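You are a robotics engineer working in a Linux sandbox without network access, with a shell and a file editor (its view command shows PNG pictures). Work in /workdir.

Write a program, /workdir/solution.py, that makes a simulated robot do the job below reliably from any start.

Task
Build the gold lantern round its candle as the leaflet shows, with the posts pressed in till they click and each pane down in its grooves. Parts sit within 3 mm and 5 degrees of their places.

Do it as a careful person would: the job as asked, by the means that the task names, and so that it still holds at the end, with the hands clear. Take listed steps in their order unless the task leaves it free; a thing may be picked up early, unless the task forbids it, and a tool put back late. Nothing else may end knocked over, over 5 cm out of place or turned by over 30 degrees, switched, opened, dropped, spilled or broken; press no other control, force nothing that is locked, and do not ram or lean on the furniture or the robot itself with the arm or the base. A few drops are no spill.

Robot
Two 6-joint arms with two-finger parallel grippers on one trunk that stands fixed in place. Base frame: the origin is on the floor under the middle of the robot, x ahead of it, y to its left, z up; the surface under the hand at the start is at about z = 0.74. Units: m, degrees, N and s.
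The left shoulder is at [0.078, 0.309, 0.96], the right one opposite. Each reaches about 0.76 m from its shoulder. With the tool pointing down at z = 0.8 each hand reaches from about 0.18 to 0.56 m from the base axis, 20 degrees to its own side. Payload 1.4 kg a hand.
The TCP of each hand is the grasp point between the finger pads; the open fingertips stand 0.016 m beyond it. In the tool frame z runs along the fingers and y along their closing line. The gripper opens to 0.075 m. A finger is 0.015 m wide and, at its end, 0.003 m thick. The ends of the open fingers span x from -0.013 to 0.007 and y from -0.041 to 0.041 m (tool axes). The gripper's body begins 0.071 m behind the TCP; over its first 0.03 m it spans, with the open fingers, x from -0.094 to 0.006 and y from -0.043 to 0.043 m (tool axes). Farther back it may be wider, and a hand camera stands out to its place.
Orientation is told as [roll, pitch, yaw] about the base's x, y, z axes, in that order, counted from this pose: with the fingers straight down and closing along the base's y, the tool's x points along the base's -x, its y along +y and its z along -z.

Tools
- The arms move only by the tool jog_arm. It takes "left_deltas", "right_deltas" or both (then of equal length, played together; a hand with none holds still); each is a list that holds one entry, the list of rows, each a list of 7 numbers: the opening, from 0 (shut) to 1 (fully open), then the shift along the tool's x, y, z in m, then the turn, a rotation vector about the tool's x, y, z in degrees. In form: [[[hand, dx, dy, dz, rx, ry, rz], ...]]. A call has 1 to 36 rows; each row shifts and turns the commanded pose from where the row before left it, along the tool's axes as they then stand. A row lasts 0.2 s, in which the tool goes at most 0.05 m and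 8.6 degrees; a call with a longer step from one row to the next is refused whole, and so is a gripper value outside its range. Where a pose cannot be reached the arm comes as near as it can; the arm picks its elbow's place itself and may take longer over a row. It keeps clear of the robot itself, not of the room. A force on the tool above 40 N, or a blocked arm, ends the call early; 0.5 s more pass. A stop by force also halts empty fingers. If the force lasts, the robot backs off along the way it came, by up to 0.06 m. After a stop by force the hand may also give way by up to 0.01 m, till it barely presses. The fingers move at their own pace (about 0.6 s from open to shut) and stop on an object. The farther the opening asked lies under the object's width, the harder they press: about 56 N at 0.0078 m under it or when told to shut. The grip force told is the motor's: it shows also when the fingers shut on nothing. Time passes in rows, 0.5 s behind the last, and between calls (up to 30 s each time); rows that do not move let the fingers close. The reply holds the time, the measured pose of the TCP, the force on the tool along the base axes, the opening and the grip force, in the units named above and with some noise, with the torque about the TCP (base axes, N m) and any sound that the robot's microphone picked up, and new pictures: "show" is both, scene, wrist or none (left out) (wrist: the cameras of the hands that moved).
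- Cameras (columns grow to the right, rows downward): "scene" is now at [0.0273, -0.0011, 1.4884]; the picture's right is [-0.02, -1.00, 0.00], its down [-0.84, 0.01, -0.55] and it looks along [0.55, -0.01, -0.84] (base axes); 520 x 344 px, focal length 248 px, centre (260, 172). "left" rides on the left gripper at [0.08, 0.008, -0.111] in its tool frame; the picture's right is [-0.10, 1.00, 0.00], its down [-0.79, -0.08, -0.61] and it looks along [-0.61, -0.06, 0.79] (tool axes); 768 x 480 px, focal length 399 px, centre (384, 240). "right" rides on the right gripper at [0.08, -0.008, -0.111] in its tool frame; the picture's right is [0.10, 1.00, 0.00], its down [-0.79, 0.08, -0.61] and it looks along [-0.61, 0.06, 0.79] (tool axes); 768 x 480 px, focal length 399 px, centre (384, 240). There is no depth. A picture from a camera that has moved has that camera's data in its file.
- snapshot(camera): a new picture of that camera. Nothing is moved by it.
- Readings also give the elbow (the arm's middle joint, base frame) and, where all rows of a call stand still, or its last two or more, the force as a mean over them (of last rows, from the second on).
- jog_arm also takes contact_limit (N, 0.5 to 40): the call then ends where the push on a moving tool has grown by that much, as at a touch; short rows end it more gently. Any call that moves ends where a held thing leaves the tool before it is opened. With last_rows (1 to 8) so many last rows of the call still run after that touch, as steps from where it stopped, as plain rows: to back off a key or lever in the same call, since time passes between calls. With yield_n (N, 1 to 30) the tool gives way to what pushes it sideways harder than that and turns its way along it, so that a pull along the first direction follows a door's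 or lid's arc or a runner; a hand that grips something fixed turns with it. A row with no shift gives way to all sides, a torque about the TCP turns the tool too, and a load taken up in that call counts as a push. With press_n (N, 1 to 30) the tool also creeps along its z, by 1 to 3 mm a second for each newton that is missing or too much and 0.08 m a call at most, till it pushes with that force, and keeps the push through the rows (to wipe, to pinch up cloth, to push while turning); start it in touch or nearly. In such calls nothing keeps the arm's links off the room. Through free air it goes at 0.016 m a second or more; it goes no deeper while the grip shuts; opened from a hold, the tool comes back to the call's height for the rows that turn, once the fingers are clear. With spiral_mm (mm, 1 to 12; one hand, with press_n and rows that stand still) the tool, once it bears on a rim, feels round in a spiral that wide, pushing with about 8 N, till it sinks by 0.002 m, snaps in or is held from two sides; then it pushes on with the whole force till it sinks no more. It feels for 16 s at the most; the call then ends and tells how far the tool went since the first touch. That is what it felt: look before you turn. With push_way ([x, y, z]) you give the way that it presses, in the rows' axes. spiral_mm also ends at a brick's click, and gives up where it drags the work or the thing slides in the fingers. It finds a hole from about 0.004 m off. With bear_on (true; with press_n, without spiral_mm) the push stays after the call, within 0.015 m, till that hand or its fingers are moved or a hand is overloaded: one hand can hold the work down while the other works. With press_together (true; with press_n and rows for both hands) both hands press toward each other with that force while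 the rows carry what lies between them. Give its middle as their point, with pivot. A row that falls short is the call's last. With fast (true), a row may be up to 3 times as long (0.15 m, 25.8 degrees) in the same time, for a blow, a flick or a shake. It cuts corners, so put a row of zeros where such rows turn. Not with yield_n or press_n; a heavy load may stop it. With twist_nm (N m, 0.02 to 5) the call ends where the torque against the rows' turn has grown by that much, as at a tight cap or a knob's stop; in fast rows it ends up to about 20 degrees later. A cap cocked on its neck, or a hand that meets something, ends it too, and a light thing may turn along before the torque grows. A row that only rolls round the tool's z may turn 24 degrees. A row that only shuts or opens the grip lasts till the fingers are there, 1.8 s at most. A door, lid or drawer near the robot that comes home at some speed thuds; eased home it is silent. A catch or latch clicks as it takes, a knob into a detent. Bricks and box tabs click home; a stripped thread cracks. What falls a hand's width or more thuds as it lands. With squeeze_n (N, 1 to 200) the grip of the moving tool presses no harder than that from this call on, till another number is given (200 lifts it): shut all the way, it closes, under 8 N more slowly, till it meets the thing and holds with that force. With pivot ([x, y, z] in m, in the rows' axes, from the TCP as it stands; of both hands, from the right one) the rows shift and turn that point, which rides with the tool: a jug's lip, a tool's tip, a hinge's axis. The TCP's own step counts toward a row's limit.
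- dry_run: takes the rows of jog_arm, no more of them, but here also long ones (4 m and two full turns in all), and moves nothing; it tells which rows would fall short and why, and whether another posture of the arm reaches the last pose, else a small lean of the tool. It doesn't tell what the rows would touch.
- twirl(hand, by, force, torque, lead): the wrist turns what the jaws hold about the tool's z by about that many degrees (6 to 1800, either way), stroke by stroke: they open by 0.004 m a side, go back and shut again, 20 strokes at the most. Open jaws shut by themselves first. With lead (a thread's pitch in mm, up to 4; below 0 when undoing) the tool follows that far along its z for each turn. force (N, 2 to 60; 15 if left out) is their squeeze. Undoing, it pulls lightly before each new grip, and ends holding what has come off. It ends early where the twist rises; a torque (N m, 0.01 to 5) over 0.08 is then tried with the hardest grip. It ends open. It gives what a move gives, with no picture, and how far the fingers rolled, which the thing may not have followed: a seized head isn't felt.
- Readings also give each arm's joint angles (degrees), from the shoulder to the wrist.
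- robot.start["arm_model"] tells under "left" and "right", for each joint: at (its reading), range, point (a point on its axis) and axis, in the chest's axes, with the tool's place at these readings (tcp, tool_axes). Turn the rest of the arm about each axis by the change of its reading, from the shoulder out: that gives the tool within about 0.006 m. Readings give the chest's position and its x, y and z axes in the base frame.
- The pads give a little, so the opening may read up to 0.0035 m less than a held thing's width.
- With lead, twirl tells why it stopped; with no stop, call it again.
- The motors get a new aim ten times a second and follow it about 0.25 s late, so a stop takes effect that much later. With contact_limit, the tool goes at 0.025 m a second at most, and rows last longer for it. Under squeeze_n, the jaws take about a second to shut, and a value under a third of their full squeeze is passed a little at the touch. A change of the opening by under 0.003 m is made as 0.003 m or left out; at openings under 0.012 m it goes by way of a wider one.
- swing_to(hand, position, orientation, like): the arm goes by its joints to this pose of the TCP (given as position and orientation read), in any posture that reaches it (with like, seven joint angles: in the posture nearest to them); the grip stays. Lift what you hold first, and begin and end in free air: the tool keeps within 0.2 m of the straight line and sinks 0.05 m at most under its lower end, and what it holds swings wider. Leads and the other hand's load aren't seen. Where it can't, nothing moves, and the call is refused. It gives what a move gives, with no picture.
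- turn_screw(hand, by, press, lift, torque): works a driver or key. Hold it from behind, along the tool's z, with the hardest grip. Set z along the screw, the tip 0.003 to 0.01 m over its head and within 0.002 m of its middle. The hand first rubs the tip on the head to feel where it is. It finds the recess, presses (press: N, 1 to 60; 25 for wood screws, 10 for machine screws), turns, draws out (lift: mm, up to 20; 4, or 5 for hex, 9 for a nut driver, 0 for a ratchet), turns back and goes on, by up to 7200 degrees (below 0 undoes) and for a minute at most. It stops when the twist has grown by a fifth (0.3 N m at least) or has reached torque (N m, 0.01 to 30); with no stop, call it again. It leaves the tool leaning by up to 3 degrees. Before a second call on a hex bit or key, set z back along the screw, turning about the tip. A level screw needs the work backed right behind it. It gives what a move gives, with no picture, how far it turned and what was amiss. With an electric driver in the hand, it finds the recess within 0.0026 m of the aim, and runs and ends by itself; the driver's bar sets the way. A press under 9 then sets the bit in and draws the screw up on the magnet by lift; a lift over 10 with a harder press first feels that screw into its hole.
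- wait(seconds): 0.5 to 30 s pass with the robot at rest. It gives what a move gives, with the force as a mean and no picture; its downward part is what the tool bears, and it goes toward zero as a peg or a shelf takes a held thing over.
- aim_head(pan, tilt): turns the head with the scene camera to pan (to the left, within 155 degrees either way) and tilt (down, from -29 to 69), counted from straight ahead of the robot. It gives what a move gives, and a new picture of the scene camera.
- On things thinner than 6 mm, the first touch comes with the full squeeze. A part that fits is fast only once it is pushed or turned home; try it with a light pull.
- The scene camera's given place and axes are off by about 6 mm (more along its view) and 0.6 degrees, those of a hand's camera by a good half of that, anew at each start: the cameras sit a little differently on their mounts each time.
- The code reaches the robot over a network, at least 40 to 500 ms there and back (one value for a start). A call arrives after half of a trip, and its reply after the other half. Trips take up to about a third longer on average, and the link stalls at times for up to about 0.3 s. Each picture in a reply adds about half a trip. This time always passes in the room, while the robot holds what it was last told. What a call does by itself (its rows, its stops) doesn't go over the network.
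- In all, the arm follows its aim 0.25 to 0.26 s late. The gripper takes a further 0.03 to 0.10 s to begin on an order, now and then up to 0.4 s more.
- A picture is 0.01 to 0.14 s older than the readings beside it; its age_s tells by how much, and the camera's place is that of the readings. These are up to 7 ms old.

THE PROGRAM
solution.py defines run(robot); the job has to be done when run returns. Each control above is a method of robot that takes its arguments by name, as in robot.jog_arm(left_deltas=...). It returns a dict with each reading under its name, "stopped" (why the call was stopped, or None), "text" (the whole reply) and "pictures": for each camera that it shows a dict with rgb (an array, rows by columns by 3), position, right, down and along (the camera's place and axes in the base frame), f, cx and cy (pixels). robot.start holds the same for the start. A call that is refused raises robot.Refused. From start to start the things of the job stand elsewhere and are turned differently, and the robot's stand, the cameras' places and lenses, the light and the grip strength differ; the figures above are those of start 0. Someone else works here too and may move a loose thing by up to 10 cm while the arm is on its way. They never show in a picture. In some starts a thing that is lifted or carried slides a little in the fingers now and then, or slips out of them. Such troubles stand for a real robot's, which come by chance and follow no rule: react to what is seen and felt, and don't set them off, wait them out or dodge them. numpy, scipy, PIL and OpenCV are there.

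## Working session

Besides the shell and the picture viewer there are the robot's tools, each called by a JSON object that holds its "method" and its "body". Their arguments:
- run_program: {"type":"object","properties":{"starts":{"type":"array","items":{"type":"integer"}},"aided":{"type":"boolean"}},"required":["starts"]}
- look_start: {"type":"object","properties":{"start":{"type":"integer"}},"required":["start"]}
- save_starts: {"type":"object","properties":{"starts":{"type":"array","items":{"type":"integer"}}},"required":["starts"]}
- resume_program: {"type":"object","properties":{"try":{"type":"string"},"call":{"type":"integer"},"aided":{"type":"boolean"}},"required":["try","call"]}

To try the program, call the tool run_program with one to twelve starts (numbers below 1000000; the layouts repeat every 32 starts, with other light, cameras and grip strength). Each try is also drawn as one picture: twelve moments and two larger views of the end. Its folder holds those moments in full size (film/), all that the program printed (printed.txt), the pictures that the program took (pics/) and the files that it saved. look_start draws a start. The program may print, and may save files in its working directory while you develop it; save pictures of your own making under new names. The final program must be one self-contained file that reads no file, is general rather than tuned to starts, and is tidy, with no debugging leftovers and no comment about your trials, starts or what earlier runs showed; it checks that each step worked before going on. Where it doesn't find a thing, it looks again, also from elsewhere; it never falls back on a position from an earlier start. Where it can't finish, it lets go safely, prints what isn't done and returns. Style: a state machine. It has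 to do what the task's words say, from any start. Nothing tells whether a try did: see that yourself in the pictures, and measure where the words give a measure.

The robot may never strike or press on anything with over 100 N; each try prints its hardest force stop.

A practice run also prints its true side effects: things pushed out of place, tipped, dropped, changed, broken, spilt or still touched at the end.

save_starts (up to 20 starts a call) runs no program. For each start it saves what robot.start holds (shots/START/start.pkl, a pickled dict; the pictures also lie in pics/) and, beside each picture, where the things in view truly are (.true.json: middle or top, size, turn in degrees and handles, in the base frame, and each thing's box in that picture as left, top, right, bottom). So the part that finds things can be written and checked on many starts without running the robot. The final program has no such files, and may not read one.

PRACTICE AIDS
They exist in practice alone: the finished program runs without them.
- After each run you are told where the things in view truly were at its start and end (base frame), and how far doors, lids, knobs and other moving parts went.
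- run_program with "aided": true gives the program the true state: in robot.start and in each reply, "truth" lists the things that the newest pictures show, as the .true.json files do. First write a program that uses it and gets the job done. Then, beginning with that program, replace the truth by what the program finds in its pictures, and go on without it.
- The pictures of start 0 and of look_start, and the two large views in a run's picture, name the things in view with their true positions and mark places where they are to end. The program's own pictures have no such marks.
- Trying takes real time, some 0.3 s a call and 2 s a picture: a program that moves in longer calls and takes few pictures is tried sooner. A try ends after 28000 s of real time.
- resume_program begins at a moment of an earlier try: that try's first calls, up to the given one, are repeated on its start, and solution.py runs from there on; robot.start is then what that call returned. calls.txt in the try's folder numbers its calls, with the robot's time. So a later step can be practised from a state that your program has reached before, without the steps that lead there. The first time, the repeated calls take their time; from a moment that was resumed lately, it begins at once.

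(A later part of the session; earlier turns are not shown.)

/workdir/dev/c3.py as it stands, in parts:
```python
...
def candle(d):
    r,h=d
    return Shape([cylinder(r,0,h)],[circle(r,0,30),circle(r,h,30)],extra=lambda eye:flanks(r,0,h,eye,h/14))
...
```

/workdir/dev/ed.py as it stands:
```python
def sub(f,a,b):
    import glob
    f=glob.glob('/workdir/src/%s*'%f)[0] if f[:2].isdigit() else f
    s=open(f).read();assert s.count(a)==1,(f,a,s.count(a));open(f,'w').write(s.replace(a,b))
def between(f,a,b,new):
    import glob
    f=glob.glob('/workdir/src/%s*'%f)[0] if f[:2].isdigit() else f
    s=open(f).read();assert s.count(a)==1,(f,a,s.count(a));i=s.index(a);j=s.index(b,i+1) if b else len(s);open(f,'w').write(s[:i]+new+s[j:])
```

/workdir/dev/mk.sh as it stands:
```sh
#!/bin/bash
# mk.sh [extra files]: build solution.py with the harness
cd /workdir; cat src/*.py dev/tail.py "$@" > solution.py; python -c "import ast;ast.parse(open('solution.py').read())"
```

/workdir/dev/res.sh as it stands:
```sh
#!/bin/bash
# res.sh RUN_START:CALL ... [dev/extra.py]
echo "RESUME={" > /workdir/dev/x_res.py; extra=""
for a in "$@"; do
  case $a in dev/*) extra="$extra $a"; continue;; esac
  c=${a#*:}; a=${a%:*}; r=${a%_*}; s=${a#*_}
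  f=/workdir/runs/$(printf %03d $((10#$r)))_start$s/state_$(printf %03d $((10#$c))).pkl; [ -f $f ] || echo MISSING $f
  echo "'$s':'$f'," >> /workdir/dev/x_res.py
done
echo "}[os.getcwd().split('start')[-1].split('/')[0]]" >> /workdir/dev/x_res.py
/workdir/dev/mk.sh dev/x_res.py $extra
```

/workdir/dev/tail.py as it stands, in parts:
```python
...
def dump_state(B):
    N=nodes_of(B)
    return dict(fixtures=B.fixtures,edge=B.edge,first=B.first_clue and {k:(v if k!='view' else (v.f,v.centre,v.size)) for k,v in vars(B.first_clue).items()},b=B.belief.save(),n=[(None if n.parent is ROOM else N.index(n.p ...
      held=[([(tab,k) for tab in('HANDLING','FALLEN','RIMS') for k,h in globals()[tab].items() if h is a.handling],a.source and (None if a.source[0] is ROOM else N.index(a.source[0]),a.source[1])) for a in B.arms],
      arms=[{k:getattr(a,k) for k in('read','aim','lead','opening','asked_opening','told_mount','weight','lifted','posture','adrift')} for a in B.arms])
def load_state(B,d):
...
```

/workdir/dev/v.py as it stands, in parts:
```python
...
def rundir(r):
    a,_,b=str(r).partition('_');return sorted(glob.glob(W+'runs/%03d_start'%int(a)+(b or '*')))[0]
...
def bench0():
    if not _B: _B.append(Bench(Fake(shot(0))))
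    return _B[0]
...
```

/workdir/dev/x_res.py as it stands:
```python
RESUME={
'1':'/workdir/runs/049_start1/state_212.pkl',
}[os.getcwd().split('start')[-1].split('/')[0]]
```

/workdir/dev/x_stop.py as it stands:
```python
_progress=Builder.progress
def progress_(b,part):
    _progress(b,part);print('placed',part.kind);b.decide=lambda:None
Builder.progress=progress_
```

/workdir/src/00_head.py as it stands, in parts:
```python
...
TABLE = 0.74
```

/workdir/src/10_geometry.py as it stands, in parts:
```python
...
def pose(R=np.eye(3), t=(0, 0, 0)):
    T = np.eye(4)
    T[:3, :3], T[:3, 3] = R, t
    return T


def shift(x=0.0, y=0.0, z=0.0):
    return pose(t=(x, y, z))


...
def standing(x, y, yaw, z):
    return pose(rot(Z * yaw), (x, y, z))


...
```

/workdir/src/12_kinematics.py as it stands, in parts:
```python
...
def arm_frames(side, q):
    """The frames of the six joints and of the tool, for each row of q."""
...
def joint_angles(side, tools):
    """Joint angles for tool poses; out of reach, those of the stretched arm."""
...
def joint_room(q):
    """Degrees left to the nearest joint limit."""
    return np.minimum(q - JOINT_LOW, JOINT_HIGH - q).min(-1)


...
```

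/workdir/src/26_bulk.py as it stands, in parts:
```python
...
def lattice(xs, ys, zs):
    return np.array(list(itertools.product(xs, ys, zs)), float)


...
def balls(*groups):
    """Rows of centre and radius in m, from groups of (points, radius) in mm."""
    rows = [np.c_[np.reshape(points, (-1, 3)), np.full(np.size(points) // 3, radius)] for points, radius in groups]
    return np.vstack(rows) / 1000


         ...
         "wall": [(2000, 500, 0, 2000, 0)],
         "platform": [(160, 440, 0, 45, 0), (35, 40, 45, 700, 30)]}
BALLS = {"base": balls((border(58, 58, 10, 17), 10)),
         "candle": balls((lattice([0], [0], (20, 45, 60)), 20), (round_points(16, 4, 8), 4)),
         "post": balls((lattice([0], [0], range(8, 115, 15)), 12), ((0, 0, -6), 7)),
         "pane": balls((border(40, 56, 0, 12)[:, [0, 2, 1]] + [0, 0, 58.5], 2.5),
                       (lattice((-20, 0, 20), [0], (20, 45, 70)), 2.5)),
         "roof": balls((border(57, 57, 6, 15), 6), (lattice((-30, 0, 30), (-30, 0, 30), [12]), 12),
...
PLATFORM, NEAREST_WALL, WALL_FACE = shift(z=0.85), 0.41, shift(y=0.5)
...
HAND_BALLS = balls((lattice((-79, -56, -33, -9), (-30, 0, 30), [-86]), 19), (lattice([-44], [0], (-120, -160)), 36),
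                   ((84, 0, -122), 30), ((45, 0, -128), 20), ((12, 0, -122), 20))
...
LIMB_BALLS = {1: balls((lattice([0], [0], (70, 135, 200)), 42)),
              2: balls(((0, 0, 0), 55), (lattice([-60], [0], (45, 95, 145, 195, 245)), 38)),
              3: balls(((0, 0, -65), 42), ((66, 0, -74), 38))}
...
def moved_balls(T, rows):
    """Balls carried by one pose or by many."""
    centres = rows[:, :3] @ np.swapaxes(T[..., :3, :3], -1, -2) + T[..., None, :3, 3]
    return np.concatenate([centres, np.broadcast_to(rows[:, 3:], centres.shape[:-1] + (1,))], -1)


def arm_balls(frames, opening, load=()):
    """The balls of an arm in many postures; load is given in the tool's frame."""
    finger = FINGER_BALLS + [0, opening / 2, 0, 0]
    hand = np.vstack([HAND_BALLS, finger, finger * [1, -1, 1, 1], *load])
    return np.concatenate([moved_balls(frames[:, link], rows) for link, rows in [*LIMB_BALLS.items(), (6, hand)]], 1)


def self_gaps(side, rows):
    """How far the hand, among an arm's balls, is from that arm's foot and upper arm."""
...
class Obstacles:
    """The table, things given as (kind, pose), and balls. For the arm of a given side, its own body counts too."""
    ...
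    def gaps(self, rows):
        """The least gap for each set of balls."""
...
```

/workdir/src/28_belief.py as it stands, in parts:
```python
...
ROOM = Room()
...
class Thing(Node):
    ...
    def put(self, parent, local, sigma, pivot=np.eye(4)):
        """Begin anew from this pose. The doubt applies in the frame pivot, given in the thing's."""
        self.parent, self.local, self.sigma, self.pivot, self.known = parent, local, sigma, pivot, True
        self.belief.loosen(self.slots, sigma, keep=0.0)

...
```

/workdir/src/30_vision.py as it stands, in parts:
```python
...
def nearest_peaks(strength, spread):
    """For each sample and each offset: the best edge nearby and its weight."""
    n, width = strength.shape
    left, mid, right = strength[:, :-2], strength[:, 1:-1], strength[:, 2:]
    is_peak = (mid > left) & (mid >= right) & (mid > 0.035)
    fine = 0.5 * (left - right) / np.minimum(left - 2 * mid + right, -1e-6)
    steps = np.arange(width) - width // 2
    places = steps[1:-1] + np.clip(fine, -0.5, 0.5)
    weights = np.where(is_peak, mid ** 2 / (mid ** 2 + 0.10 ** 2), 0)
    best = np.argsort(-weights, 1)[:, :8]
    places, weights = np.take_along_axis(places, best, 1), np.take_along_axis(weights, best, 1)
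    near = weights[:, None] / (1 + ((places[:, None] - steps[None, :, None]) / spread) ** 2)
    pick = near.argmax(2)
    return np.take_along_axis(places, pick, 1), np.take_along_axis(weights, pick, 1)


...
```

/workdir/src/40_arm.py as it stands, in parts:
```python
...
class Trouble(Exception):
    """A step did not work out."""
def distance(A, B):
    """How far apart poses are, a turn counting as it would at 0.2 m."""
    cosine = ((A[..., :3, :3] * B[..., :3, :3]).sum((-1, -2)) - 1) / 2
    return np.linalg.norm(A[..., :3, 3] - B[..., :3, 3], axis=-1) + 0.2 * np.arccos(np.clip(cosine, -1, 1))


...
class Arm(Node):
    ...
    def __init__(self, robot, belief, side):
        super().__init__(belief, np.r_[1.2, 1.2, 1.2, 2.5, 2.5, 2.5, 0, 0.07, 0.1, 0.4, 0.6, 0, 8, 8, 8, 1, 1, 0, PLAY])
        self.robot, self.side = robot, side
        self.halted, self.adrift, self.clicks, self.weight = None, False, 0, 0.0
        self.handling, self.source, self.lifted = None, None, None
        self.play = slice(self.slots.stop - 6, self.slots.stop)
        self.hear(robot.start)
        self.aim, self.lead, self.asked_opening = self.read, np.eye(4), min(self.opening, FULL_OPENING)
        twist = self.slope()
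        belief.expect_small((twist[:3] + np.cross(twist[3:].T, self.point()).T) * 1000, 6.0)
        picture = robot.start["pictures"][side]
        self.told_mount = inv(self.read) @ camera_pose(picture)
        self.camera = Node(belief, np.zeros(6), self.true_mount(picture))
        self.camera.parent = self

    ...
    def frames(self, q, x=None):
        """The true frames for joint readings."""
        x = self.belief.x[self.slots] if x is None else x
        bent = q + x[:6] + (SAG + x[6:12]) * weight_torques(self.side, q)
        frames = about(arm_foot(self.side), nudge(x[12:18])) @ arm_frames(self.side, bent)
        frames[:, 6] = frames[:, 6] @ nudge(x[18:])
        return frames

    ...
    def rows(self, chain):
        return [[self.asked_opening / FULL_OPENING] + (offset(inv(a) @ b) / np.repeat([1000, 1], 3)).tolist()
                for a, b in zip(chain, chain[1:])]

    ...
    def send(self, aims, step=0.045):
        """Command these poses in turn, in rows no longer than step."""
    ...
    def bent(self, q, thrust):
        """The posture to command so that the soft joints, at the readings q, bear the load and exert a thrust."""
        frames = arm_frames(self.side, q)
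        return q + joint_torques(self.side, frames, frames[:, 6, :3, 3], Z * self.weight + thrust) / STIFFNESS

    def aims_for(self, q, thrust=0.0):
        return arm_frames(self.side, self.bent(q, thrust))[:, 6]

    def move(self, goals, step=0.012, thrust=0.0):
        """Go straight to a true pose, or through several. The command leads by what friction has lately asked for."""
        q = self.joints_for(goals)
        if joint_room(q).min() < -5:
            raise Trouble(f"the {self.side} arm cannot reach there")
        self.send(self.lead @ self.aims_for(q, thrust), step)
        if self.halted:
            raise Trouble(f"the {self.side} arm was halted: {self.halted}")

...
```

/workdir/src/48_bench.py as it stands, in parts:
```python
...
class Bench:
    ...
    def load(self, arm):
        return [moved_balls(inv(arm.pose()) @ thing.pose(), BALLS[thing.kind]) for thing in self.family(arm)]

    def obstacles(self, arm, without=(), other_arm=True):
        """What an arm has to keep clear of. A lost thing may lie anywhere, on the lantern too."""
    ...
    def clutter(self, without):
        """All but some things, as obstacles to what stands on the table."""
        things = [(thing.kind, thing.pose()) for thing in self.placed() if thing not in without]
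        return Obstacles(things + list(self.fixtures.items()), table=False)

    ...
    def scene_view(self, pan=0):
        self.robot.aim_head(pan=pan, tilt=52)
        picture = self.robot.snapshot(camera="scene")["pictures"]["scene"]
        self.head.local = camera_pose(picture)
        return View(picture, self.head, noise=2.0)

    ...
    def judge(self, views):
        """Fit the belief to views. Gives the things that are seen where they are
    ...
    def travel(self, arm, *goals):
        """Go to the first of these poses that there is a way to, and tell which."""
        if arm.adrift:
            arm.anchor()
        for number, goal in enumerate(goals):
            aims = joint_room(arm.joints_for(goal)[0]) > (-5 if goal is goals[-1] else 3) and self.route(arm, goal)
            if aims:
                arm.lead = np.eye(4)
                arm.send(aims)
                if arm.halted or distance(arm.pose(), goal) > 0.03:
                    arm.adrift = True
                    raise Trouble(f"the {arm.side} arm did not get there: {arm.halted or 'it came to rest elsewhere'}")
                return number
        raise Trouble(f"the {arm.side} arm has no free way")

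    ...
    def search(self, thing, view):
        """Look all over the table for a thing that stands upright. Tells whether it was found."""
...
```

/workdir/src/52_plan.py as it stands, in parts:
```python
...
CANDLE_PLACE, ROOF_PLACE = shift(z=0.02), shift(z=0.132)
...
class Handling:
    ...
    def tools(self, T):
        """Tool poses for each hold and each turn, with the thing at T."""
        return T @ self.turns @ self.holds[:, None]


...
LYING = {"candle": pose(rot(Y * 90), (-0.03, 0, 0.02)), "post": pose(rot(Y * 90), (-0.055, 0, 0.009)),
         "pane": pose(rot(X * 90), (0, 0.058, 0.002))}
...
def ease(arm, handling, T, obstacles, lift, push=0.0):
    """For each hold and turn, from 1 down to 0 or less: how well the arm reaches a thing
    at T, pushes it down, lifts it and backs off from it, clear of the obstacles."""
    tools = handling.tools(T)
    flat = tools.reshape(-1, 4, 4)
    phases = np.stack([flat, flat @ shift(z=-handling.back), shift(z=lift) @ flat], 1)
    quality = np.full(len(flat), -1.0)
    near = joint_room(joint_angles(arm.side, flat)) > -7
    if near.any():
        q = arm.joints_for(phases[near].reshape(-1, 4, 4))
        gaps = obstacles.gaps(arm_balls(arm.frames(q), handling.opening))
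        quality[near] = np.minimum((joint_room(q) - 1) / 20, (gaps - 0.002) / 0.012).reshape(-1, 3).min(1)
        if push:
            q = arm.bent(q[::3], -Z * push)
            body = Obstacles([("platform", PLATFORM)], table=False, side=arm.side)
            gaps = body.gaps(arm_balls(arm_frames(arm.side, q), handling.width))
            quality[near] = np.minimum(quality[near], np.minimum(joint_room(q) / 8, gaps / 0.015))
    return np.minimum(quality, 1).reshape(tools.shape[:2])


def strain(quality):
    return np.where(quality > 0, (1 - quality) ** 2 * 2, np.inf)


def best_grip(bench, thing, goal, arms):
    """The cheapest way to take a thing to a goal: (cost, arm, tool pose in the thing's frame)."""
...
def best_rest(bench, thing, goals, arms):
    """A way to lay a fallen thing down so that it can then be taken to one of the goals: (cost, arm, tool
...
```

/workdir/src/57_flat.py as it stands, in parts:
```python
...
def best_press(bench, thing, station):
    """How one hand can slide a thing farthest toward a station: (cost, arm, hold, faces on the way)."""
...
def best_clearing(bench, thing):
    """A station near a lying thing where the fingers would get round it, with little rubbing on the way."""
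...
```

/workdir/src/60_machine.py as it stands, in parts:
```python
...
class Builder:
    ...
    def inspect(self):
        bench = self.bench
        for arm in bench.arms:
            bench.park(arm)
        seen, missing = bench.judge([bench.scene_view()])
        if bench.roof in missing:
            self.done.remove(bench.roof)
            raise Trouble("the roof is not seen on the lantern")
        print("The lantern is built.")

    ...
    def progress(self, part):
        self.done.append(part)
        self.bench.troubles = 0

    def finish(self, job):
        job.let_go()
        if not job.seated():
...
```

{"method": "run_program", "body": {"starts": [7], "aided": true}}

```text
start 7: the program ran to its end; ended at 52 s after 530 calls; force stops 0; side effects: none; picture: runs/055_start7/film.png
truly, at the start (base frame, m): lantern base middle [0.49, -0.167, 0.754], turned 59.0 degrees; lantern candle middle [0.442, 0.015, 0.78], turned -29.0 degrees; lantern roof middle [0.324, 0.282, 0.776], turned 71.0 degrees; trellis pane middle [0.341, -0.42, 0.804], turned -80.0 degrees; trellis pane middle [0.39, -0.411, 0.804], turned -80.0 degrees; trellis pane middle [0.44, -0.403, 0.804], turned -80.0 degrees; trellis pane middle [0.489, -0.395, 0.804], turned -80.0 degrees; lantern post middle [0.577, 0.244, 0.813], turned -101.0 degrees; lantern post middle [0.565, 0.185, 0.813], turned -101.0 degrees; lantern post middle [0.553, 0.127, 0.813], turned -101.0 degrees; lantern post middle [0.541, 0.068, 0.813], turned -101.0 degrees; slotted block middle [0.415, -0.407, 0.753], turned -80.0 degrees; post block middle [0.559, 0.156, 0.75], turned -101.0 degrees
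truly, at the end (base frame, m): lantern base middle [0.49, -0.167, 0.754], turned 59.0 degrees; lantern candle middle [0.442, 0.015, 0.78], turned -29.0 degrees; lantern roof middle [0.324, 0.282, 0.776], turned 71.0 degrees; trellis pane middle [0.341, -0.42, 0.804], turned -80.0 degrees; trellis pane middle [0.39, -0.411, 0.804], turned -80.0 degrees; trellis pane middle [0.44, -0.403, 0.804], turned -80.0 degrees; trellis pane middle [0.489, -0.395, 0.804], turned -80.0 degrees; lantern post middle [0.577, 0.244, 0.813], turned -101.0 degrees; lantern post middle [0.565, 0.185, 0.813], turned -101.0 degrees; lantern post middle [0.553, 0.127, 0.813], turned -101.0 degrees; lantern post middle [0.541, 0.068, 0.813], turned -101.0 degrees; slotted block middle [0.415, -0.407, 0.753], turned -80.0 degrees; lantern leaflet middle [0.748, -0.116, 0.873], turned -93.0 degrees; post block middle [0.559, 0.156, 0.75], turned -101.0 degrees
```

```bash
cd /workdir/dev; cat v.py | head -30; cat > pb.py <<'EOF'
import pickle,re,glob,numpy as np
exec(''.join(open(f).read() for f in sorted(glob.glob('/workdir/src/*.py'))))
np.set_printoptions(precision=1,suppress=True,linewidth=170)
D=pickle.load(open('/workdir/runs/055_start7/probe.pkl','rb'))
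import collections
C=collections.Counter();rows=[]
for side,path,txt in D:
    m=re.search(r'row (\d+): ([^;]*);',txt)
    C[m and m.group(2)[:50]]+=1
    if not m or "robot's body" not in m.group(2): continue
    k=int(m.group(1))-1
    if k<1: continue
    q=joint_angles(side,path[k]);b=arm_balls(arm_frames(side,q),0.075)[0]
    ob=Obstacles([("platform",PLATFORM)],table=False)
    g=ob.gaps(b[:,None]);i=g.argmin();sg=self_gaps(side,b)
    rows.append((i,g[i]*1000,sg*1000,*(b[i,:3]*1000)))
print(C);R=np.array(rows);nl=sum(map(len,LIMB_BALLS.values()));print(nl,len(HAND_BALLS))
for i in np.unique(R[:,0]):
    r=R[(R[:,0]==i)&(R[:,2]>15)]
    if len(r): print(int(i),(HAND_BALLS[int(i)-nl]*1000 if nl<=i<nl+len(HAND_BALLS) else ''),len(r),np.percentile(r[:,1],[0,25,50,75,100]),'z',np.percentile(r[:,5],[0,100]))
EOF
python pb.py
```

```text
from load import *
import _all
src=open(W+'dev/tail.py').read()
exec(src[src.index('def nodes_of'):src.index('_judge=')])
def rundir(r):
    a,_,b=str(r).partition('_');return sorted(glob.glob(W+'runs/%03d_start'%int(a)+(b or '*')))[0]
def pic_files(d):
    import re
    F=sorted(glob.glob(d+'/pics/*.png'),key=lambda f:int(os.path.basename(f).split('_')[0]))
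    m=re.search(r'pics (\d+) real',open(d+'/printed.txt').read())
    return F[-int(m.group(1)):] if m else [f for f in F if not os.path.basename(f).startswith('000')]
def picture(d,n,cam):
    f=pic_files(d)[n]
    assert cam in f,(f,cam)
    j=json.load(open(f[:-4]+'.json'));rgb=cv2.imread(f)[...,::-1].copy()
    return dict(j,rgb=rgb)
_B=[]
def bench0():
    if not _B: _B.append(Bench(Fake(shot(0))))
    return _B[0]
def open_look(r,n,when='before'):
    d=rundir(r);L=pickle.load(open(f'{d}/look_{n:03d}.pkl','rb'));B=bench0();load_state(B,L[when])
    P=[picture(d,k,c) for k,c in L['pics']]
    V=[View(p,B.head,2.0) if c=='scene' else View(p,getattr(B,c).camera) for p,(k,c) in zip(P,L['pics'])]
    return B,V,P,L
def overlay(B,v,p,z=1,box=None,col=(0,255,0),im=None):
    if im is None:
        im=p['rgb'][...,::-1].copy()
        if box: im=im[box[1]:box[3],box[0]:box[2]]
        im=cv2.resize(im,None,fx=z,fy=z,interpolation=cv2.INTER_CUBIC)
Counter({"the arm would meet the robot's body": 515, None: 4, 'joint 6 at its end (1 is at the shoulder)': 1})
11 17
8  1 [-20. -20. -20. -20. -20.] z [911.9 911.9]
9  19 [-28.  -12.   -2.7   4.   17.9] z [845.1 929.3]
11 [-79. -30. -86.  19.] 35 [-16.8  -0.6   8.   11.5  30.5] z [819.9 908.8]
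13 [-79.  30. -86.  19.] 34 [-14.6   3.3   7.   11.   20.5] z [833.4 902.1]
16 [-56.  30. -86.  19.] 1 [20.8 20.8 20.8 20.8 20.8] z [828.3 828.3]
20 [ -9. -30. -86.  19.] 6 [-1.2 -0.2  0.3  1.3 17.4] z [836.1 896.8]
22 [ -9.  30. -86.  19.] 3 [ 9.4 10.7 12.1 13.5 14.9] z [835.8 849.1]
23 [ -44.    0. -120.   36.] 1 [-16.4 -16.4 -16.4 -16.4 -16.4] z [907.6 907.6]
24 [ -44.    0. -160.   36.] 4 [-26.2 -18.9  -8.4  -0.    1.2] z [898.1 923.4]
25 [  84.    0. -122.   30.] 139 [-48.6 -26.1 -15.   -6.2  28.8] z [815.  938.6]
28  2 [-9.  -7.1 -5.1 -3.2 -1.3] z [853.9 862.4]
30  9 [-24.3  -1.5   2.4   3.5   4.1] z [846.2 871.9]
33  2 [6.8 6.8 6.9 6.9 7. ] z [845.3 848.1]
36  1 [0.6 0.6 0.6 0.6 0.6] z [849.9 849.9]
39  3 [ 2.8  6.2  9.5 10.8 12. ] z [842.5 847.8]
41  1 [-13.3 -13.3 -13.3 -13.3 -13.3] z [877.7 877.7]
42  8 [-14.7  -7.6   2.7   7.2  12.3] z [845.7 898.3]
44  4 [-10.4  -5.8  -3.6  -2.    0.9] z [861.7 895.3]
45  50 [-19.2  -6.3  -2.9   3.7  21.9] z [818.1 898.4]
46  1 [5.9 5.9 5.9 5.9 5.9] z [853.6 853.6]
47  24 [-20.5 -13.8  -2.1   7.5  40.1] z [809.5 895.4]
48  3 [-3.5 -3.3 -3.2 -2.9 -2.6] z [855.5 859.4]
49  1 [4.6 4.6 4.6 4.6 4.6] z [848.5 848.5]
50  3 [1.7 2.2 2.8 3.9 5. ] z [844.5 854. ]
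52  1 [-2.9 -2.9 -2.9 -2.9 -2.9] z [856.6 856.6]
53  4 [0.3 1.1 1.5 2.4 4.2] z [847.9 857.1]
58  1 [-4.5 -4.5 -4.5 -4.5 -4.5] z [883.3 883.3]
59  3 [7.2 7.3 7.4 7.4 7.4] z [847.6 850.4]
61  3 [-19.8 -15.  -10.3  -3.7   2.9] z [854.3 879.7]
62  6 [-16.6 -12.9  -8.1   3.2  10.2] z [846.2 893.9]
64  2 [-20.  -18.5 -17.  -15.5 -13.9] z [882.1 891.1]
65  48 [-20.7  -7.4  -2.3   0.6  28.6] z [826.6 897.8]
66  1 [-1. -1. -1. -1. -1.] z [851.7 851.7]
67  23 [-22.4  -9.5   3.6  10.7  31.4] z [819.2 895.3]
```

```bash
cd /workdir/dev; cat > pb2.py <<'EOF'
import pickle,re,glob,numpy as np
from scipy.optimize import least_squares
exec(''.join(open(f).read() for f in sorted(glob.glob('/workdir/src/*.py'))))
np.set_printoptions(precision=1,suppress=True,linewidth=170)
D=pickle.load(open('/workdir/runs/055_start7/probe.pkl','rb'))
Bs=[];Ts=[];S=[]
for side,path,txt in D:
    m=re.search(r"row (\d+): the arm would meet the robot's body; short by ([\d.]+) m",txt)
    if not m: continue
    k=int(m.group(1))-1
    if k<1: continue
    T=shift(float(m.group(2)))@path[k]
    q=joint_angles(side,T);b=arm_balls(arm_frames(side,q),0.075)[0]
    if self_gaps(side,b)<0.015: continue
    Bs.append(b*1000);Ts.append(T);S.append(side)
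Bs=np.array(Bs);Ts=np.array(Ts);print(Bs.shape)
grp=np.zeros(Bs.shape[1],int);grp[:11]=0;grp[11:23]=1;grp[23:25]=2;grp[25]=3;grp[26:28]=4;grp[28:]=5
def gap(p,B=Bs):
    f,lo,hi=p[:3];x=B[...,0]-f;z=np.abs(B[...,2]-(lo+hi)/2)-(hi-lo)/2
    g=np.hypot(np.maximum(x,0),np.maximum(z,0))+np.minimum(np.maximum(x,z),0)-B[...,3]-p[3:][grp]
    return g
best=None
for f in(130,160):
  for lo in(780,820,850):
    r=least_squares(lambda p:np.r_[gap(p).min(1),p[3:]*0.05],np.r_[f,lo,895,np.zeros(6)],loss='soft_l1',f_scale=3)
    if best is None or r.cost<best.cost: best=r
p=best.x;g=gap(p);print(p,np.percentile(g.min(1),[0,2,10,25,50,75,90,98,100]))
for k in range(6):
    s=grp[g.argmin(1)]==k
    if s.any(): print(k,s.sum(),np.percentile(g.min(1)[s],[0,10,50,90,100]))
i=np.argsort(-g.min(1))[:14]
for j in i: print(S[j],Ts[j,:3,3]*1000,Ts[j,:3,2]*10,Ts[j,:3,0]*10,g[j].argmin(),round(g[j].min()),Bs[j,g[j].argmin()])
EOF
python pb2.py
```

```text
(462, 68, 4)
[157.7 797.4 856.5   2.2  16.    0.  -10.   -8.5   7.6] [-19.2 -10.9  -3.6  -1.7  -0.1   1.4   6.5  13.   16.4]
0 2 [-0.6 -0.5  0.   0.5  0.6]
1 120 [-19.2 -10.1   0.4  10.2  16. ]
3 44 [-6.9 -4.9  0.   9.8 11.9]
5 296 [-4.4 -2.  -0.1  2.7 16.4]
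left [232.  -72.9 769.2] [-4.6 -6.4 -6.1] [ 5.4  3.4 -7.7] 67 16 [194.8 -18.9 832.3  13. ]
right [274.   26.2 818.1] [ 0.7  4.8 -8.7] [ 8.1 -5.4 -2.3] 13 16 [186.5   6.3 898.6  19. ]
left [233.  262.7 750. ] [-4.8  4.8 -7.3] [6.  7.9 1.3] 11 15 [207.7 170.2 823.   19. ]
right [ 225.  -315.7  773.7] [-5.2  2.5 -8.2] [ 4.9  8.7 -0.4] 67 15 [ 193.2 -351.7  851.    13. ]
left [275.  175.2 820.8] [ 2.8 -2.3 -9.3] [ 4.8  8.7 -0.7] 67 14 [192.4 166.5 858.   13. ]
right [ 235.  -209.   785.8] [-3.8 -5.9 -7.1] [ 4.6 -7.9  4. ] 47 14 [ 192.1 -145.5  835.    13. ]
right [ 268.  -264.8  792.2] [ -0.4   0.1 -10. ] [ 6.1 -7.9 -0.3] 13 14 [ 199.6 -220.9  881.3   19. ]
right [ 255.  -236.6  779.3] [-2.7 -1.9 -9.4] [ 7.2 -6.9 -0.7] 13 14 [ 202.5 -186.6  875.6   19. ]
left [270.   54.3 810.7] [  0.2  -1.  -10. ] [ 8.6  5.  -0.3] 11 13 [185.3  48.5 896.3  19. ]
left [266.  138.1 796.3] [  0.3  -0.3 -10. ] [ 4.8  8.8 -0.1] 11 13 [198.8  85.4 881.5  19. ]
left [240.  308.3 754.7] [-4.5  6.3 -6.3] [7.3 6.7 1.5] 11 13 [205.4 213.  819.9  19. ]
left [252.   95.5 790.3] [-1.6 -0.8 -9.8] [ 5.7  8.1 -1.5] 67 12 [190.7  89.6 857.4  13. ]
right [ 273.  -173.9  807.6] [-0.1 -2.4 -9.7] [ 7.2 -6.7  1.6] 13 12 [ 196.  -120.7  883.7   19. ]
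right [ 254.  -269.3  750.4] [-0.3 -6.  -8. ] [-8.1  4.9 -3.3] 25 12 [ 189.7 -155.6  820.3   30. ]
```

```bash
cd /workdir/dev; cat >> pb2.py <<'EOF'
print('---')
for f,lo,hi in ((160,850,895),(160,790,895),(165,790,880),(170,790,875),(170,790,880),(175,785,880),(172,790,885),(180,785,885)):
    g=gap(np.r_[f,lo,hi,np.zeros(6)]);print(f,lo,hi,np.percentile(g.min(1),[0,10,25,50,75,90,98,100]),[np.percentile(g.min(1)[grp[g.argmin(1)]==k],[10,50,95]) for k in (1,3,5)])
# best extra corner balls on the hand body
def extra(c): 
    P=np.array([[c[0],s*c[1],c[2]] for s in(-1,1)]+[[c[4],s*c[5],c[6]] for s in(-1,1)]);R=[c[3]]*2+[c[7]]*2
    W=P@Ts[:,:3,:3].transpose(0,2,1)+Ts[:,None,:3,3]*1000
    return W,np.array(R)
def gap2(p):
    g=gap(np.r_[p[:3],0,0,0,p[3],0,p[4]]);W,R=extra(p[5:]);x=W[...,0]-p[0];z=np.abs(W[...,2]-(p[1]+p[2])/2)-(p[2]-p[1])/2
    return np.c_[g,np.hypot(np.maximum(x,0),np.maximum(z,0))+np.minimum(np.maximum(x,z),0)-R]
r=least_squares(lambda p:np.r_[gap2(p).min(1),(p[5:]-[-85,35,-80,25,-60,35,-60,25])*0.02],np.r_[158,797,857,-10,7,-85,35,-80,25,-60,35,-60,25],loss='soft_l1',f_scale=3)
print(r.x,np.percentile(gap2(r.x).min(1),[0,2,10,25,50,75,90,98,100]))
EOF
python pb2.py | sed -n '/---/,$p'
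```

```text
---
160 850 895 [-48.  -20.1 -10.2   1.6   9.9  18.4  26.5  44.2] [array([-0.2, 13.1, 22.1]), array([-34.7, -11.9,  13.1]), array([-9.7,  4. , 22.6])]
160 790 895 [-48.  -20.1 -11.3   1.1   5.3  12.4  20.2  26.4] [array([-1.1, 12.3, 22. ]), array([-35.5, -14.3,   0.6]), array([-8.7,  3.6, 14.3])]
165 790 880 [-33.6 -19.3  -8.   -1.4   1.1   7.6  15.2  21.4] [array([-1.4,  7.5, 17.2]), array([-26.3, -18.6,   0. ]), array([-8.8, -1. ,  7.7])]
170 790 875 [-32.6 -20.  -10.3  -5.9  -3.5   3.6  10.2  16.4] [array([-6.4,  4.4, 12.4]), array([-29.6, -20.7,  -6.9]), array([-10.2,  -5.4,   2.4])]
170 790 880 [-33.6 -22.  -11.8  -6.1  -3.6   2.8  10.2  16.4] [array([-6.4,  3.2, 12.5]), array([-30.8, -22. ,  -8.3]), array([-12. ,  -5.4,   2.5])]
175 785 880 [-37.6 -25.  -15.3 -10.9  -8.6  -1.9   5.2  11.4] [array([-11.4,  -1.5,   7.5]), array([-34.6, -25.7, -11.9]), array([-15.3, -10.4,  -2.6])]
172 790 885 [-38.6 -25.6 -14.8  -8.2  -5.6   0.5   8.2  14.4] [array([-8.4,  0.5, 10.2]), array([-33.1, -24.9,  -7.5]), array([-15. ,  -7.6,   0.3])]
180 785 885 [-42.6 -30.  -20.3 -15.9 -13.3  -7.2   0.2   6.4] [array([-16.4,  -6.8,   2.5]), array([-39.6, -30.7, -17.1]), array([-20.3, -15.3,  -7.6])]
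[157.1 796.7 853.6  -8.2   8.5 -82.   49.  -61.3  23.7 -60.   35.  -60.   25. ] [-9.9 -3.6 -2.  -1.   0.   1.   2.2  5.2 11.5]
```

```bash
cd /workdir/dev; cat > e1.py <<'EOF'
from ed import *
sub('26','"platform": [(160, 440, 0, 45, 0), (35, 40, 45, 700, 30)]}','"platform": [(165, 440, -61, 20, 0), (35, 40, 20, 700, 30)]}')
open('/workdir/src/26_bulk.py','a').write('''def body_gaps(side, q, opening):
    """How far commanded postures are from those that the robot refuses for its own body's sake."""
    roots = balls((lattice([-82], np.array([-1, 1]) * (12 + opening * 500), [-61]), 16))
    body = Obstacles([("platform", PLATFORM)], table=False, side=side)
    return body.gaps(arm_balls(arm_frames(side, q), opening, [roots]))


''')
between('52','''        gaps = obstacles.gaps(arm_balls(arm.frames(q), handling.opening))
        quality[near]''','def strain','''        gaps = np.minimum(obstacles.gaps(arm_balls(arm.frames(q), handling.opening)),
                          body_gaps(arm.side, q, handling.opening) - 0.002)
        quality[near] = np.minimum((joint_room(q) - 1) / 20, (gaps - 0.002) / 0.012).reshape(-1, 3).min(1)
        if push:
            q = arm.bent(q[::3], -Z * push)
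            gaps = body_gaps(arm.side, q, handling.width)
            quality[near] = np.minimum(quality[near], np.minimum(joint_room(q) / 8, gaps / 0.015))
    failures = sum((distance(phases, goal) < 0.03).any(1) for goal in arm.unreached)
    return (np.minimum(quality, 1) - 0.5 * failures).reshape(tools.shape[:2])


''')
sub('40','self.handling, self.source, self.lifted = None, None, None','self.handling, self.source, self.lifted, self.unreached = None, None, None, []')
sub('40','''        if joint_room(q).min() < -5:
            raise Trouble(f"the {self.side} arm cannot reach there")
        self.send(self.lead @ self.aims_for(q, thrust), step)
        if self.halted:
''','''        if joint_room(q).min() > -5:
            self.send(self.lead @ self.aims_for(q, thrust), step)
        if joint_room(q).min() <= -5 or self.halted == "out of reach":
            self.unreached.append(np.reshape(goals, (-1, 4, 4))[-1])
            raise Trouble(f"the {self.side} arm cannot reach there")
        if self.halted:
''')
sub('48','''        raise Trouble(f"the {arm.side} arm has no free way")''','''        arm.unreached += goals[-1:]
        raise Trouble(f"the {arm.side} arm has no free way")''')
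sub('60','''        self.bench.troubles = 0
''','''        self.bench.troubles = 0
        for arm in self.bench.arms:
            arm.unreached.clear()
''')
sub('30','''    n, width = strength.shape
''','''    width = strength.shape[1]
''')
sub('60','''        seen, missing = bench.judge([bench.scene_view()])
        if bench.roof in missing:''','''        if bench.roof in bench.judge([bench.scene_view()])[1]:''')
sub('/workdir/dev/tail.py',"'posture','adrift')","'posture','adrift','unreached')")
EOF
python e1.py; cat load.py | head -20; cat > g1.py <<'EOF'
from v import *
import time
d,pl,name=pickle.load(open(rundir('53_71')+'/state_067.pkl','rb'));B=bench0();load_state(B,d)
goal=B.base.pose()@CANDLE_PLACE
t=time.time();c,arm,hold=best_grip(B,B.candle,goal,B.arms);T=B.candle.pose()@hold;print(c,arm.side,T[:3,3],T[:3,2],T[:3,0],time.time()-t)
r=best_rest(B,B.candle,[goal],B.arms);print(r[0])
try:
    s=best_clearing(B,B.candle);print(s[:3,3],best_press(B,B.candle,s)[0])
except Trouble as e: print(e)
rng=np.random.default_rng(0)
for k in range(24):
    x,y,yaw=rng.uniform((0.205,-0.3,0),(0.24,0.2,360));B.candle.put(ROOM,standing(x,y,yaw,TABLE)@LYING['candle'],np.zeros(6))
    if B.clutter([B.candle]).gaps(moved_balls(B.candle.pose(),BALLS['candle']))<0: continue
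    c=best_grip(B,B.candle,goal,B.arms)[0];o=''
    if c==np.inf:
        o='rest %.1f'%best_rest(B,B.candle,[goal],B.arms)[0]
        try: o+=' press %.1f'%best_press(B,B.candle,best_clearing(B,B.candle))[0]
        except Trouble as e: o+=str(e)
    print('%.3f %.3f %3.0f  %.1f'%(x,y,yaw,c),o)
EOF
python g1.py
```

```text
import glob,pickle,sys,os,time
W='/workdir/'
def source(upto=99): return ''.join(open(f).read() for f in sorted(glob.glob(W+'src/*.py')) if int(os.path.basename(f)[:2])<=upto)
open(W+'dev/_all.py','w').write(source())
from _all import *
np.set_printoptions(precision=2,suppress=True,linewidth=170)
def grid(ims,cols,out='a',flip=True):
    ims=[i[::-1,::-1] if flip else i for i in ims]
    H=max(a.shape[0] for a in ims);Wd=max(a.shape[1] for a in ims)
    ims=[cv2.copyMakeBorder(np.ascontiguousarray(a),0,H-a.shape[0],0,Wd-a.shape[1],0) for a in ims]
    while len(ims)%cols: ims.append(ims[0]*0)
    cv2.imwrite(W+'view/%s.png'%out,np.vstack([np.hstack(ims[i:i+cols]) for i in range(0,len(ims),cols)]))
def rpy2R(o): return Rotation.from_euler('xyz',o,degrees=True).as_matrix()@np.diag([-1.,1,-1])
import json
NAMES={'lantern base':'base','lantern roof':'roof','lantern candle':'candle','lantern post':'post','trellis pane':'pane','post block':'post block','slotted block':'pane block'}
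def truth_things(items):
    out=[]
    for t in items:
        if t['name'] in NAMES:
            k=NAMES[t['name']];z=t['foot_top_z'][0]+(.013 if k=='post' else 0)
inf left [ 0.2  -0.09  0.76] [ 0.04 -1.   -0.06] [ 0.   -0.06  1.  ] 0.19515442848205566
inf
[ 0.24 -0.14  0.78] -1.1193523749464709
0.227 -0.165  15  1.3 
0.206 0.107 329  0.8 
0.226 0.065 196  inf rest 4.0 press -1.9
0.238 0.108   1  0.8 
0.235 -0.283 263  inf rest 5.5 press -2.0
0.211 0.132 195  inf rest 4.6 press -1.9
0.215 -0.089  10  1.5 
0.209 0.035 233  inf rest 5.5 press -1.9
0.227 -0.108 359  1.6 
0.239 0.043 234  inf rest 4.6 press -2.0
0.229 -0.106  49  2.5 
0.230 -0.037 112  inf rest 5.7 press -1.9
0.222 0.145 336  0.7 
0.218 -0.014 116  inf rest 5.4 press -1.6
0.226 -0.131 141  inf rest 4.1 press -1.9
0.236 -0.186 224  inf rest 4.0 press -1.9
0.208 0.116 283  inf rest inf press -1.4
0.213 0.138  21  0.9 
0.217 -0.225 162  inf rest 4.4 press -1.7
0.233 -0.185  19  1.4 
0.219 -0.201  33  0.8 
0.225 -0.151 242  inf rest 4.6 press -1.9
0.212 0.171 131  inf rest 4.5 press -1.7
0.209 0.015 334  1.3 
```

```bash
cd /workdir; dev/res.sh 53_71:67 dev/x_stop.py; grep -n "socket" -B22 runs/053_start64/log.txt | cut -c1-170 | grep -v "  miss" | tail -24
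```

```text
345- 250 t266.3 l 2 rows sum [-12.2   3.   -9.3] at [ 277.1 -130.2  863.9] F [-0.5, 1.2, -0.2] op 0.0174  ['stops so far: 1'] 
346- 251 t267.3 l 2 rows sum [-2.7 -1.3 -8.3] at [ 275.1 -126.2  866.3] F [0.0, 0.0, -1.0] op 0.0174  ['stops so far: 1'] 
348- 253 LOOK l r base:224/0.91 roof:48/0.92 postB:75/1.00 paneB:104/0.92 candle:48/1.00 post0:181/0.86 post1:31/0.94 post2:202/0.93 pane0:132/0.84 pane1:87/0.70 pane2:17
349- 254 t268.5 l 1 rows sum [-0.2  0.3  1. ] at [ 275.9 -127.   867.1] F [-0.7, -0.3, -0.4] op 0.0174  ['stops so far: 1'] 
351- 255 t269.3 l 1 rows sum [0.2 0.7 1.6] at [ 277.3 -129.1  867.4] F [1.0, -0.8, -1.1] op 0.0174  ['stops so far: 1'] 
353- 256 t270.1 l 1 rows sum [ 1.6 -0.5  1.3] at [ 277.7 -128.9  866.9] F [0.2, -0.6, -0.9] op 0.0174  ['stops so far: 1'] 
355- 257 t270.9 l 1 rows sum [ 0.9 -0.7  0.6] at [ 276.2 -128.   865.4] F [0.7, -0.9, -0.8] op 0.0174  ['stops so far: 1'] 
357-     settle 2 calls, left [ 0.21  0.15  0.66  0.03  0.12 -0.01]
358- 258 t271.6 l 1 rows sum [1.5 0.2 1.8] at [ 276.6 -128.4  864.8] F [-0.2, -0.3, -0.7] op 0.0174  ['stops so far: 1'] 
360- 259 t272.4 l 1 rows sum [ 2.4 -0.1  2.7] at [ 277.3 -128.2  863.4] F [0.1, 0.5, 1.5] op 0.0174  ['stops so far: 1'] 
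362- 260 t273.2 l 1 rows sum [ 2.9 -0.5  3.6] at [ 276.4 -128.5  862.9] F [0.7, 2.0, 5.8] op 0.0174  ['stops so far: 1'] 
364- 261 t274.0 l 1 rows sum [ 4.5 -0.1  5.2] at [ 276.4 -128.3  862.4] F [0.7, 2.7, 7.9] op 0.0174  ['stops so far: 1'] 
366- 262 t274.8 l 1 rows sum [-9.6  0.4 -9.6] at [ 275.4 -126.9  861.9] F [0.1, 0.1, -1.8] op 0.0174  ['stops so far: 1'] 
367: 262 t TROUBLE Trouble('the post does not find its socket')
```

{"method": "resume_program", "body": {"try": "053_start71", "call": 67, "aided": true}}

```text
start 71: the program ran to its end; ended at 178 s after 40 calls; force stops 0; side effects: none; picture: runs/056_start71/film.png
truly, at the start (base frame, m): lantern base middle [0.49, -0.167, 0.754], turned 59.0 degrees; lantern candle middle [0.442, 0.015, 0.78], turned -29.0 degrees; lantern roof middle [0.324, 0.282, 0.776], turned 71.0 degrees; trellis pane middle [0.341, -0.42, 0.804], turned -80.0 degrees; trellis pane middle [0.39, -0.411, 0.804], turned -80.0 degrees; trellis pane middle [0.44, -0.403, 0.804], turned -80.0 degrees; trellis pane middle [0.489, -0.395, 0.804], turned -80.0 degrees; lantern post middle [0.577, 0.244, 0.813], turned -101.0 degrees; lantern post middle [0.565, 0.185, 0.813], turned -101.0 degrees; lantern post middle [0.553, 0.127, 0.813], turned -101.0 degrees; lantern post middle [0.541, 0.068, 0.813], turned -101.0 degrees; slotted block middle [0.415, -0.407, 0.753], turned -80.0 degrees; post block middle [0.559, 0.156, 0.75], turned -101.0 degrees
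truly, at the end (base frame, m): lantern base middle [0.343, -0.044, 0.754], turned 93.0 degrees; lantern candle middle [0.344, -0.044, 0.8], turned 157.0 degrees; lantern roof middle [0.324, 0.282, 0.776], turned 71.0 degrees; trellis pane middle [0.341, -0.42, 0.804], turned -80.0 degrees; trellis pane middle [0.44, -0.403, 0.804], turned -80.0 degrees; trellis pane middle [0.489, -0.395, 0.804], turned -80.0 degrees; lantern post middle [0.577, 0.244, 0.813], turned -101.0 degrees; lantern post middle [0.565, 0.185, 0.813], turned -101.0 degrees; lantern post middle [0.553, 0.127, 0.813], turned -101.0 degrees; lantern post middle [0.541, 0.068, 0.813], turned -101.0 degrees; slotted block middle [0.415, -0.407, 0.753], turned -80.0 degrees; post block middle [0.559, 0.156, 0.75], turned -101.0 degrees; lantern leaflet middle [0.748, -0.116, 0.873], turned -93.0 degrees
placed candle
calls 40 pics 9 real s 106 cpu 65
```

```bash
cd /workdir; awk '$1>=196 && $1<=300 || /SHIFT|LEFT/ && NR>270 && NR<430' runs/053_start64/log.txt | grep -E "LOOK|SHIFT|LEFT|STATE|TROUBLE|snap|stopped" | sed -E 's/(roof|postB|paneB|pane[0-9]|candle):[0-9]+\/[0-9.]+ ?//g' | cut -c1-170; for s in 64 65 66 67 68 69 70 72 73 74 75; do grep -c LOOK runs/053_start$s/log.txt; done | tr '\n' ' '; grep -l leant runs/053*/log.txt; grep -h "stopped in" runs/053*/log.txt | grep -v TROUBLE | grep -o "stopped in row[^;]*" | cut -d: -f2 | sort | uniq -c
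```

```text
 200 LOOK l r base:225/0.89 post0:171/0.80 post1:26/0.96 post2:201/0.94   0.2s
 203 LOOK l r base:229/0.90 post0:182/0.77 post1:26/0.96 post2:201/0.91   0.2s
 221 LOOK l r base:223/0.89 post0:184/0.73 post1:27/0.93 post2:202/0.93   0.3s
 237 LOOK l r base:226/0.91 post0:180/0.82 post1:27/1.00 post2:205/0.93   0.3s
 253 LOOK l r base:224/0.91 post0:181/0.86 post1:31/0.94 post2:202/0.93   0.2s
 262 t TROUBLE Trouble('the post does not find its socket')
 262 t STATE recover
 266 t STATE survey
 268 LOOK s base:50/0.90 post2:10/0.70 post3:17/0.88   0.1s
 274 LOOK s base:87/0.97 post0:18/0.67 post1:17/0.76 post2:4/0.75 post3:17/0.88   0.1s
 275 LOOK l post2:103/0.92 post3:116/0.95   0.1s
 276 LOOK r base:7/0.86 post0:52/0.98   0.1s
 276 t STATE set_post
 279 LOOK l post0:89/0.98 post2:101/0.92   0.1s
 284 LOOK l r base:221/0.88 post0:169/0.82 post1:29/0.97 post2:204/0.94   0.2s
 287 LOOK l r base:219/0.89 post0:180/0.80 post1:28/0.96 post2:202/0.92   0.2s
   LEFT post2 left [ 0.55 -1.03  0.88 -0.12 -0.3  -0.03] [ 0.19 -0.12  0.73  0.13 -0.04 -0.16]
103 87 100 90 93 94 88 91 97 95 88       2  the arm was blocked
      8  the held thing left the tool
```

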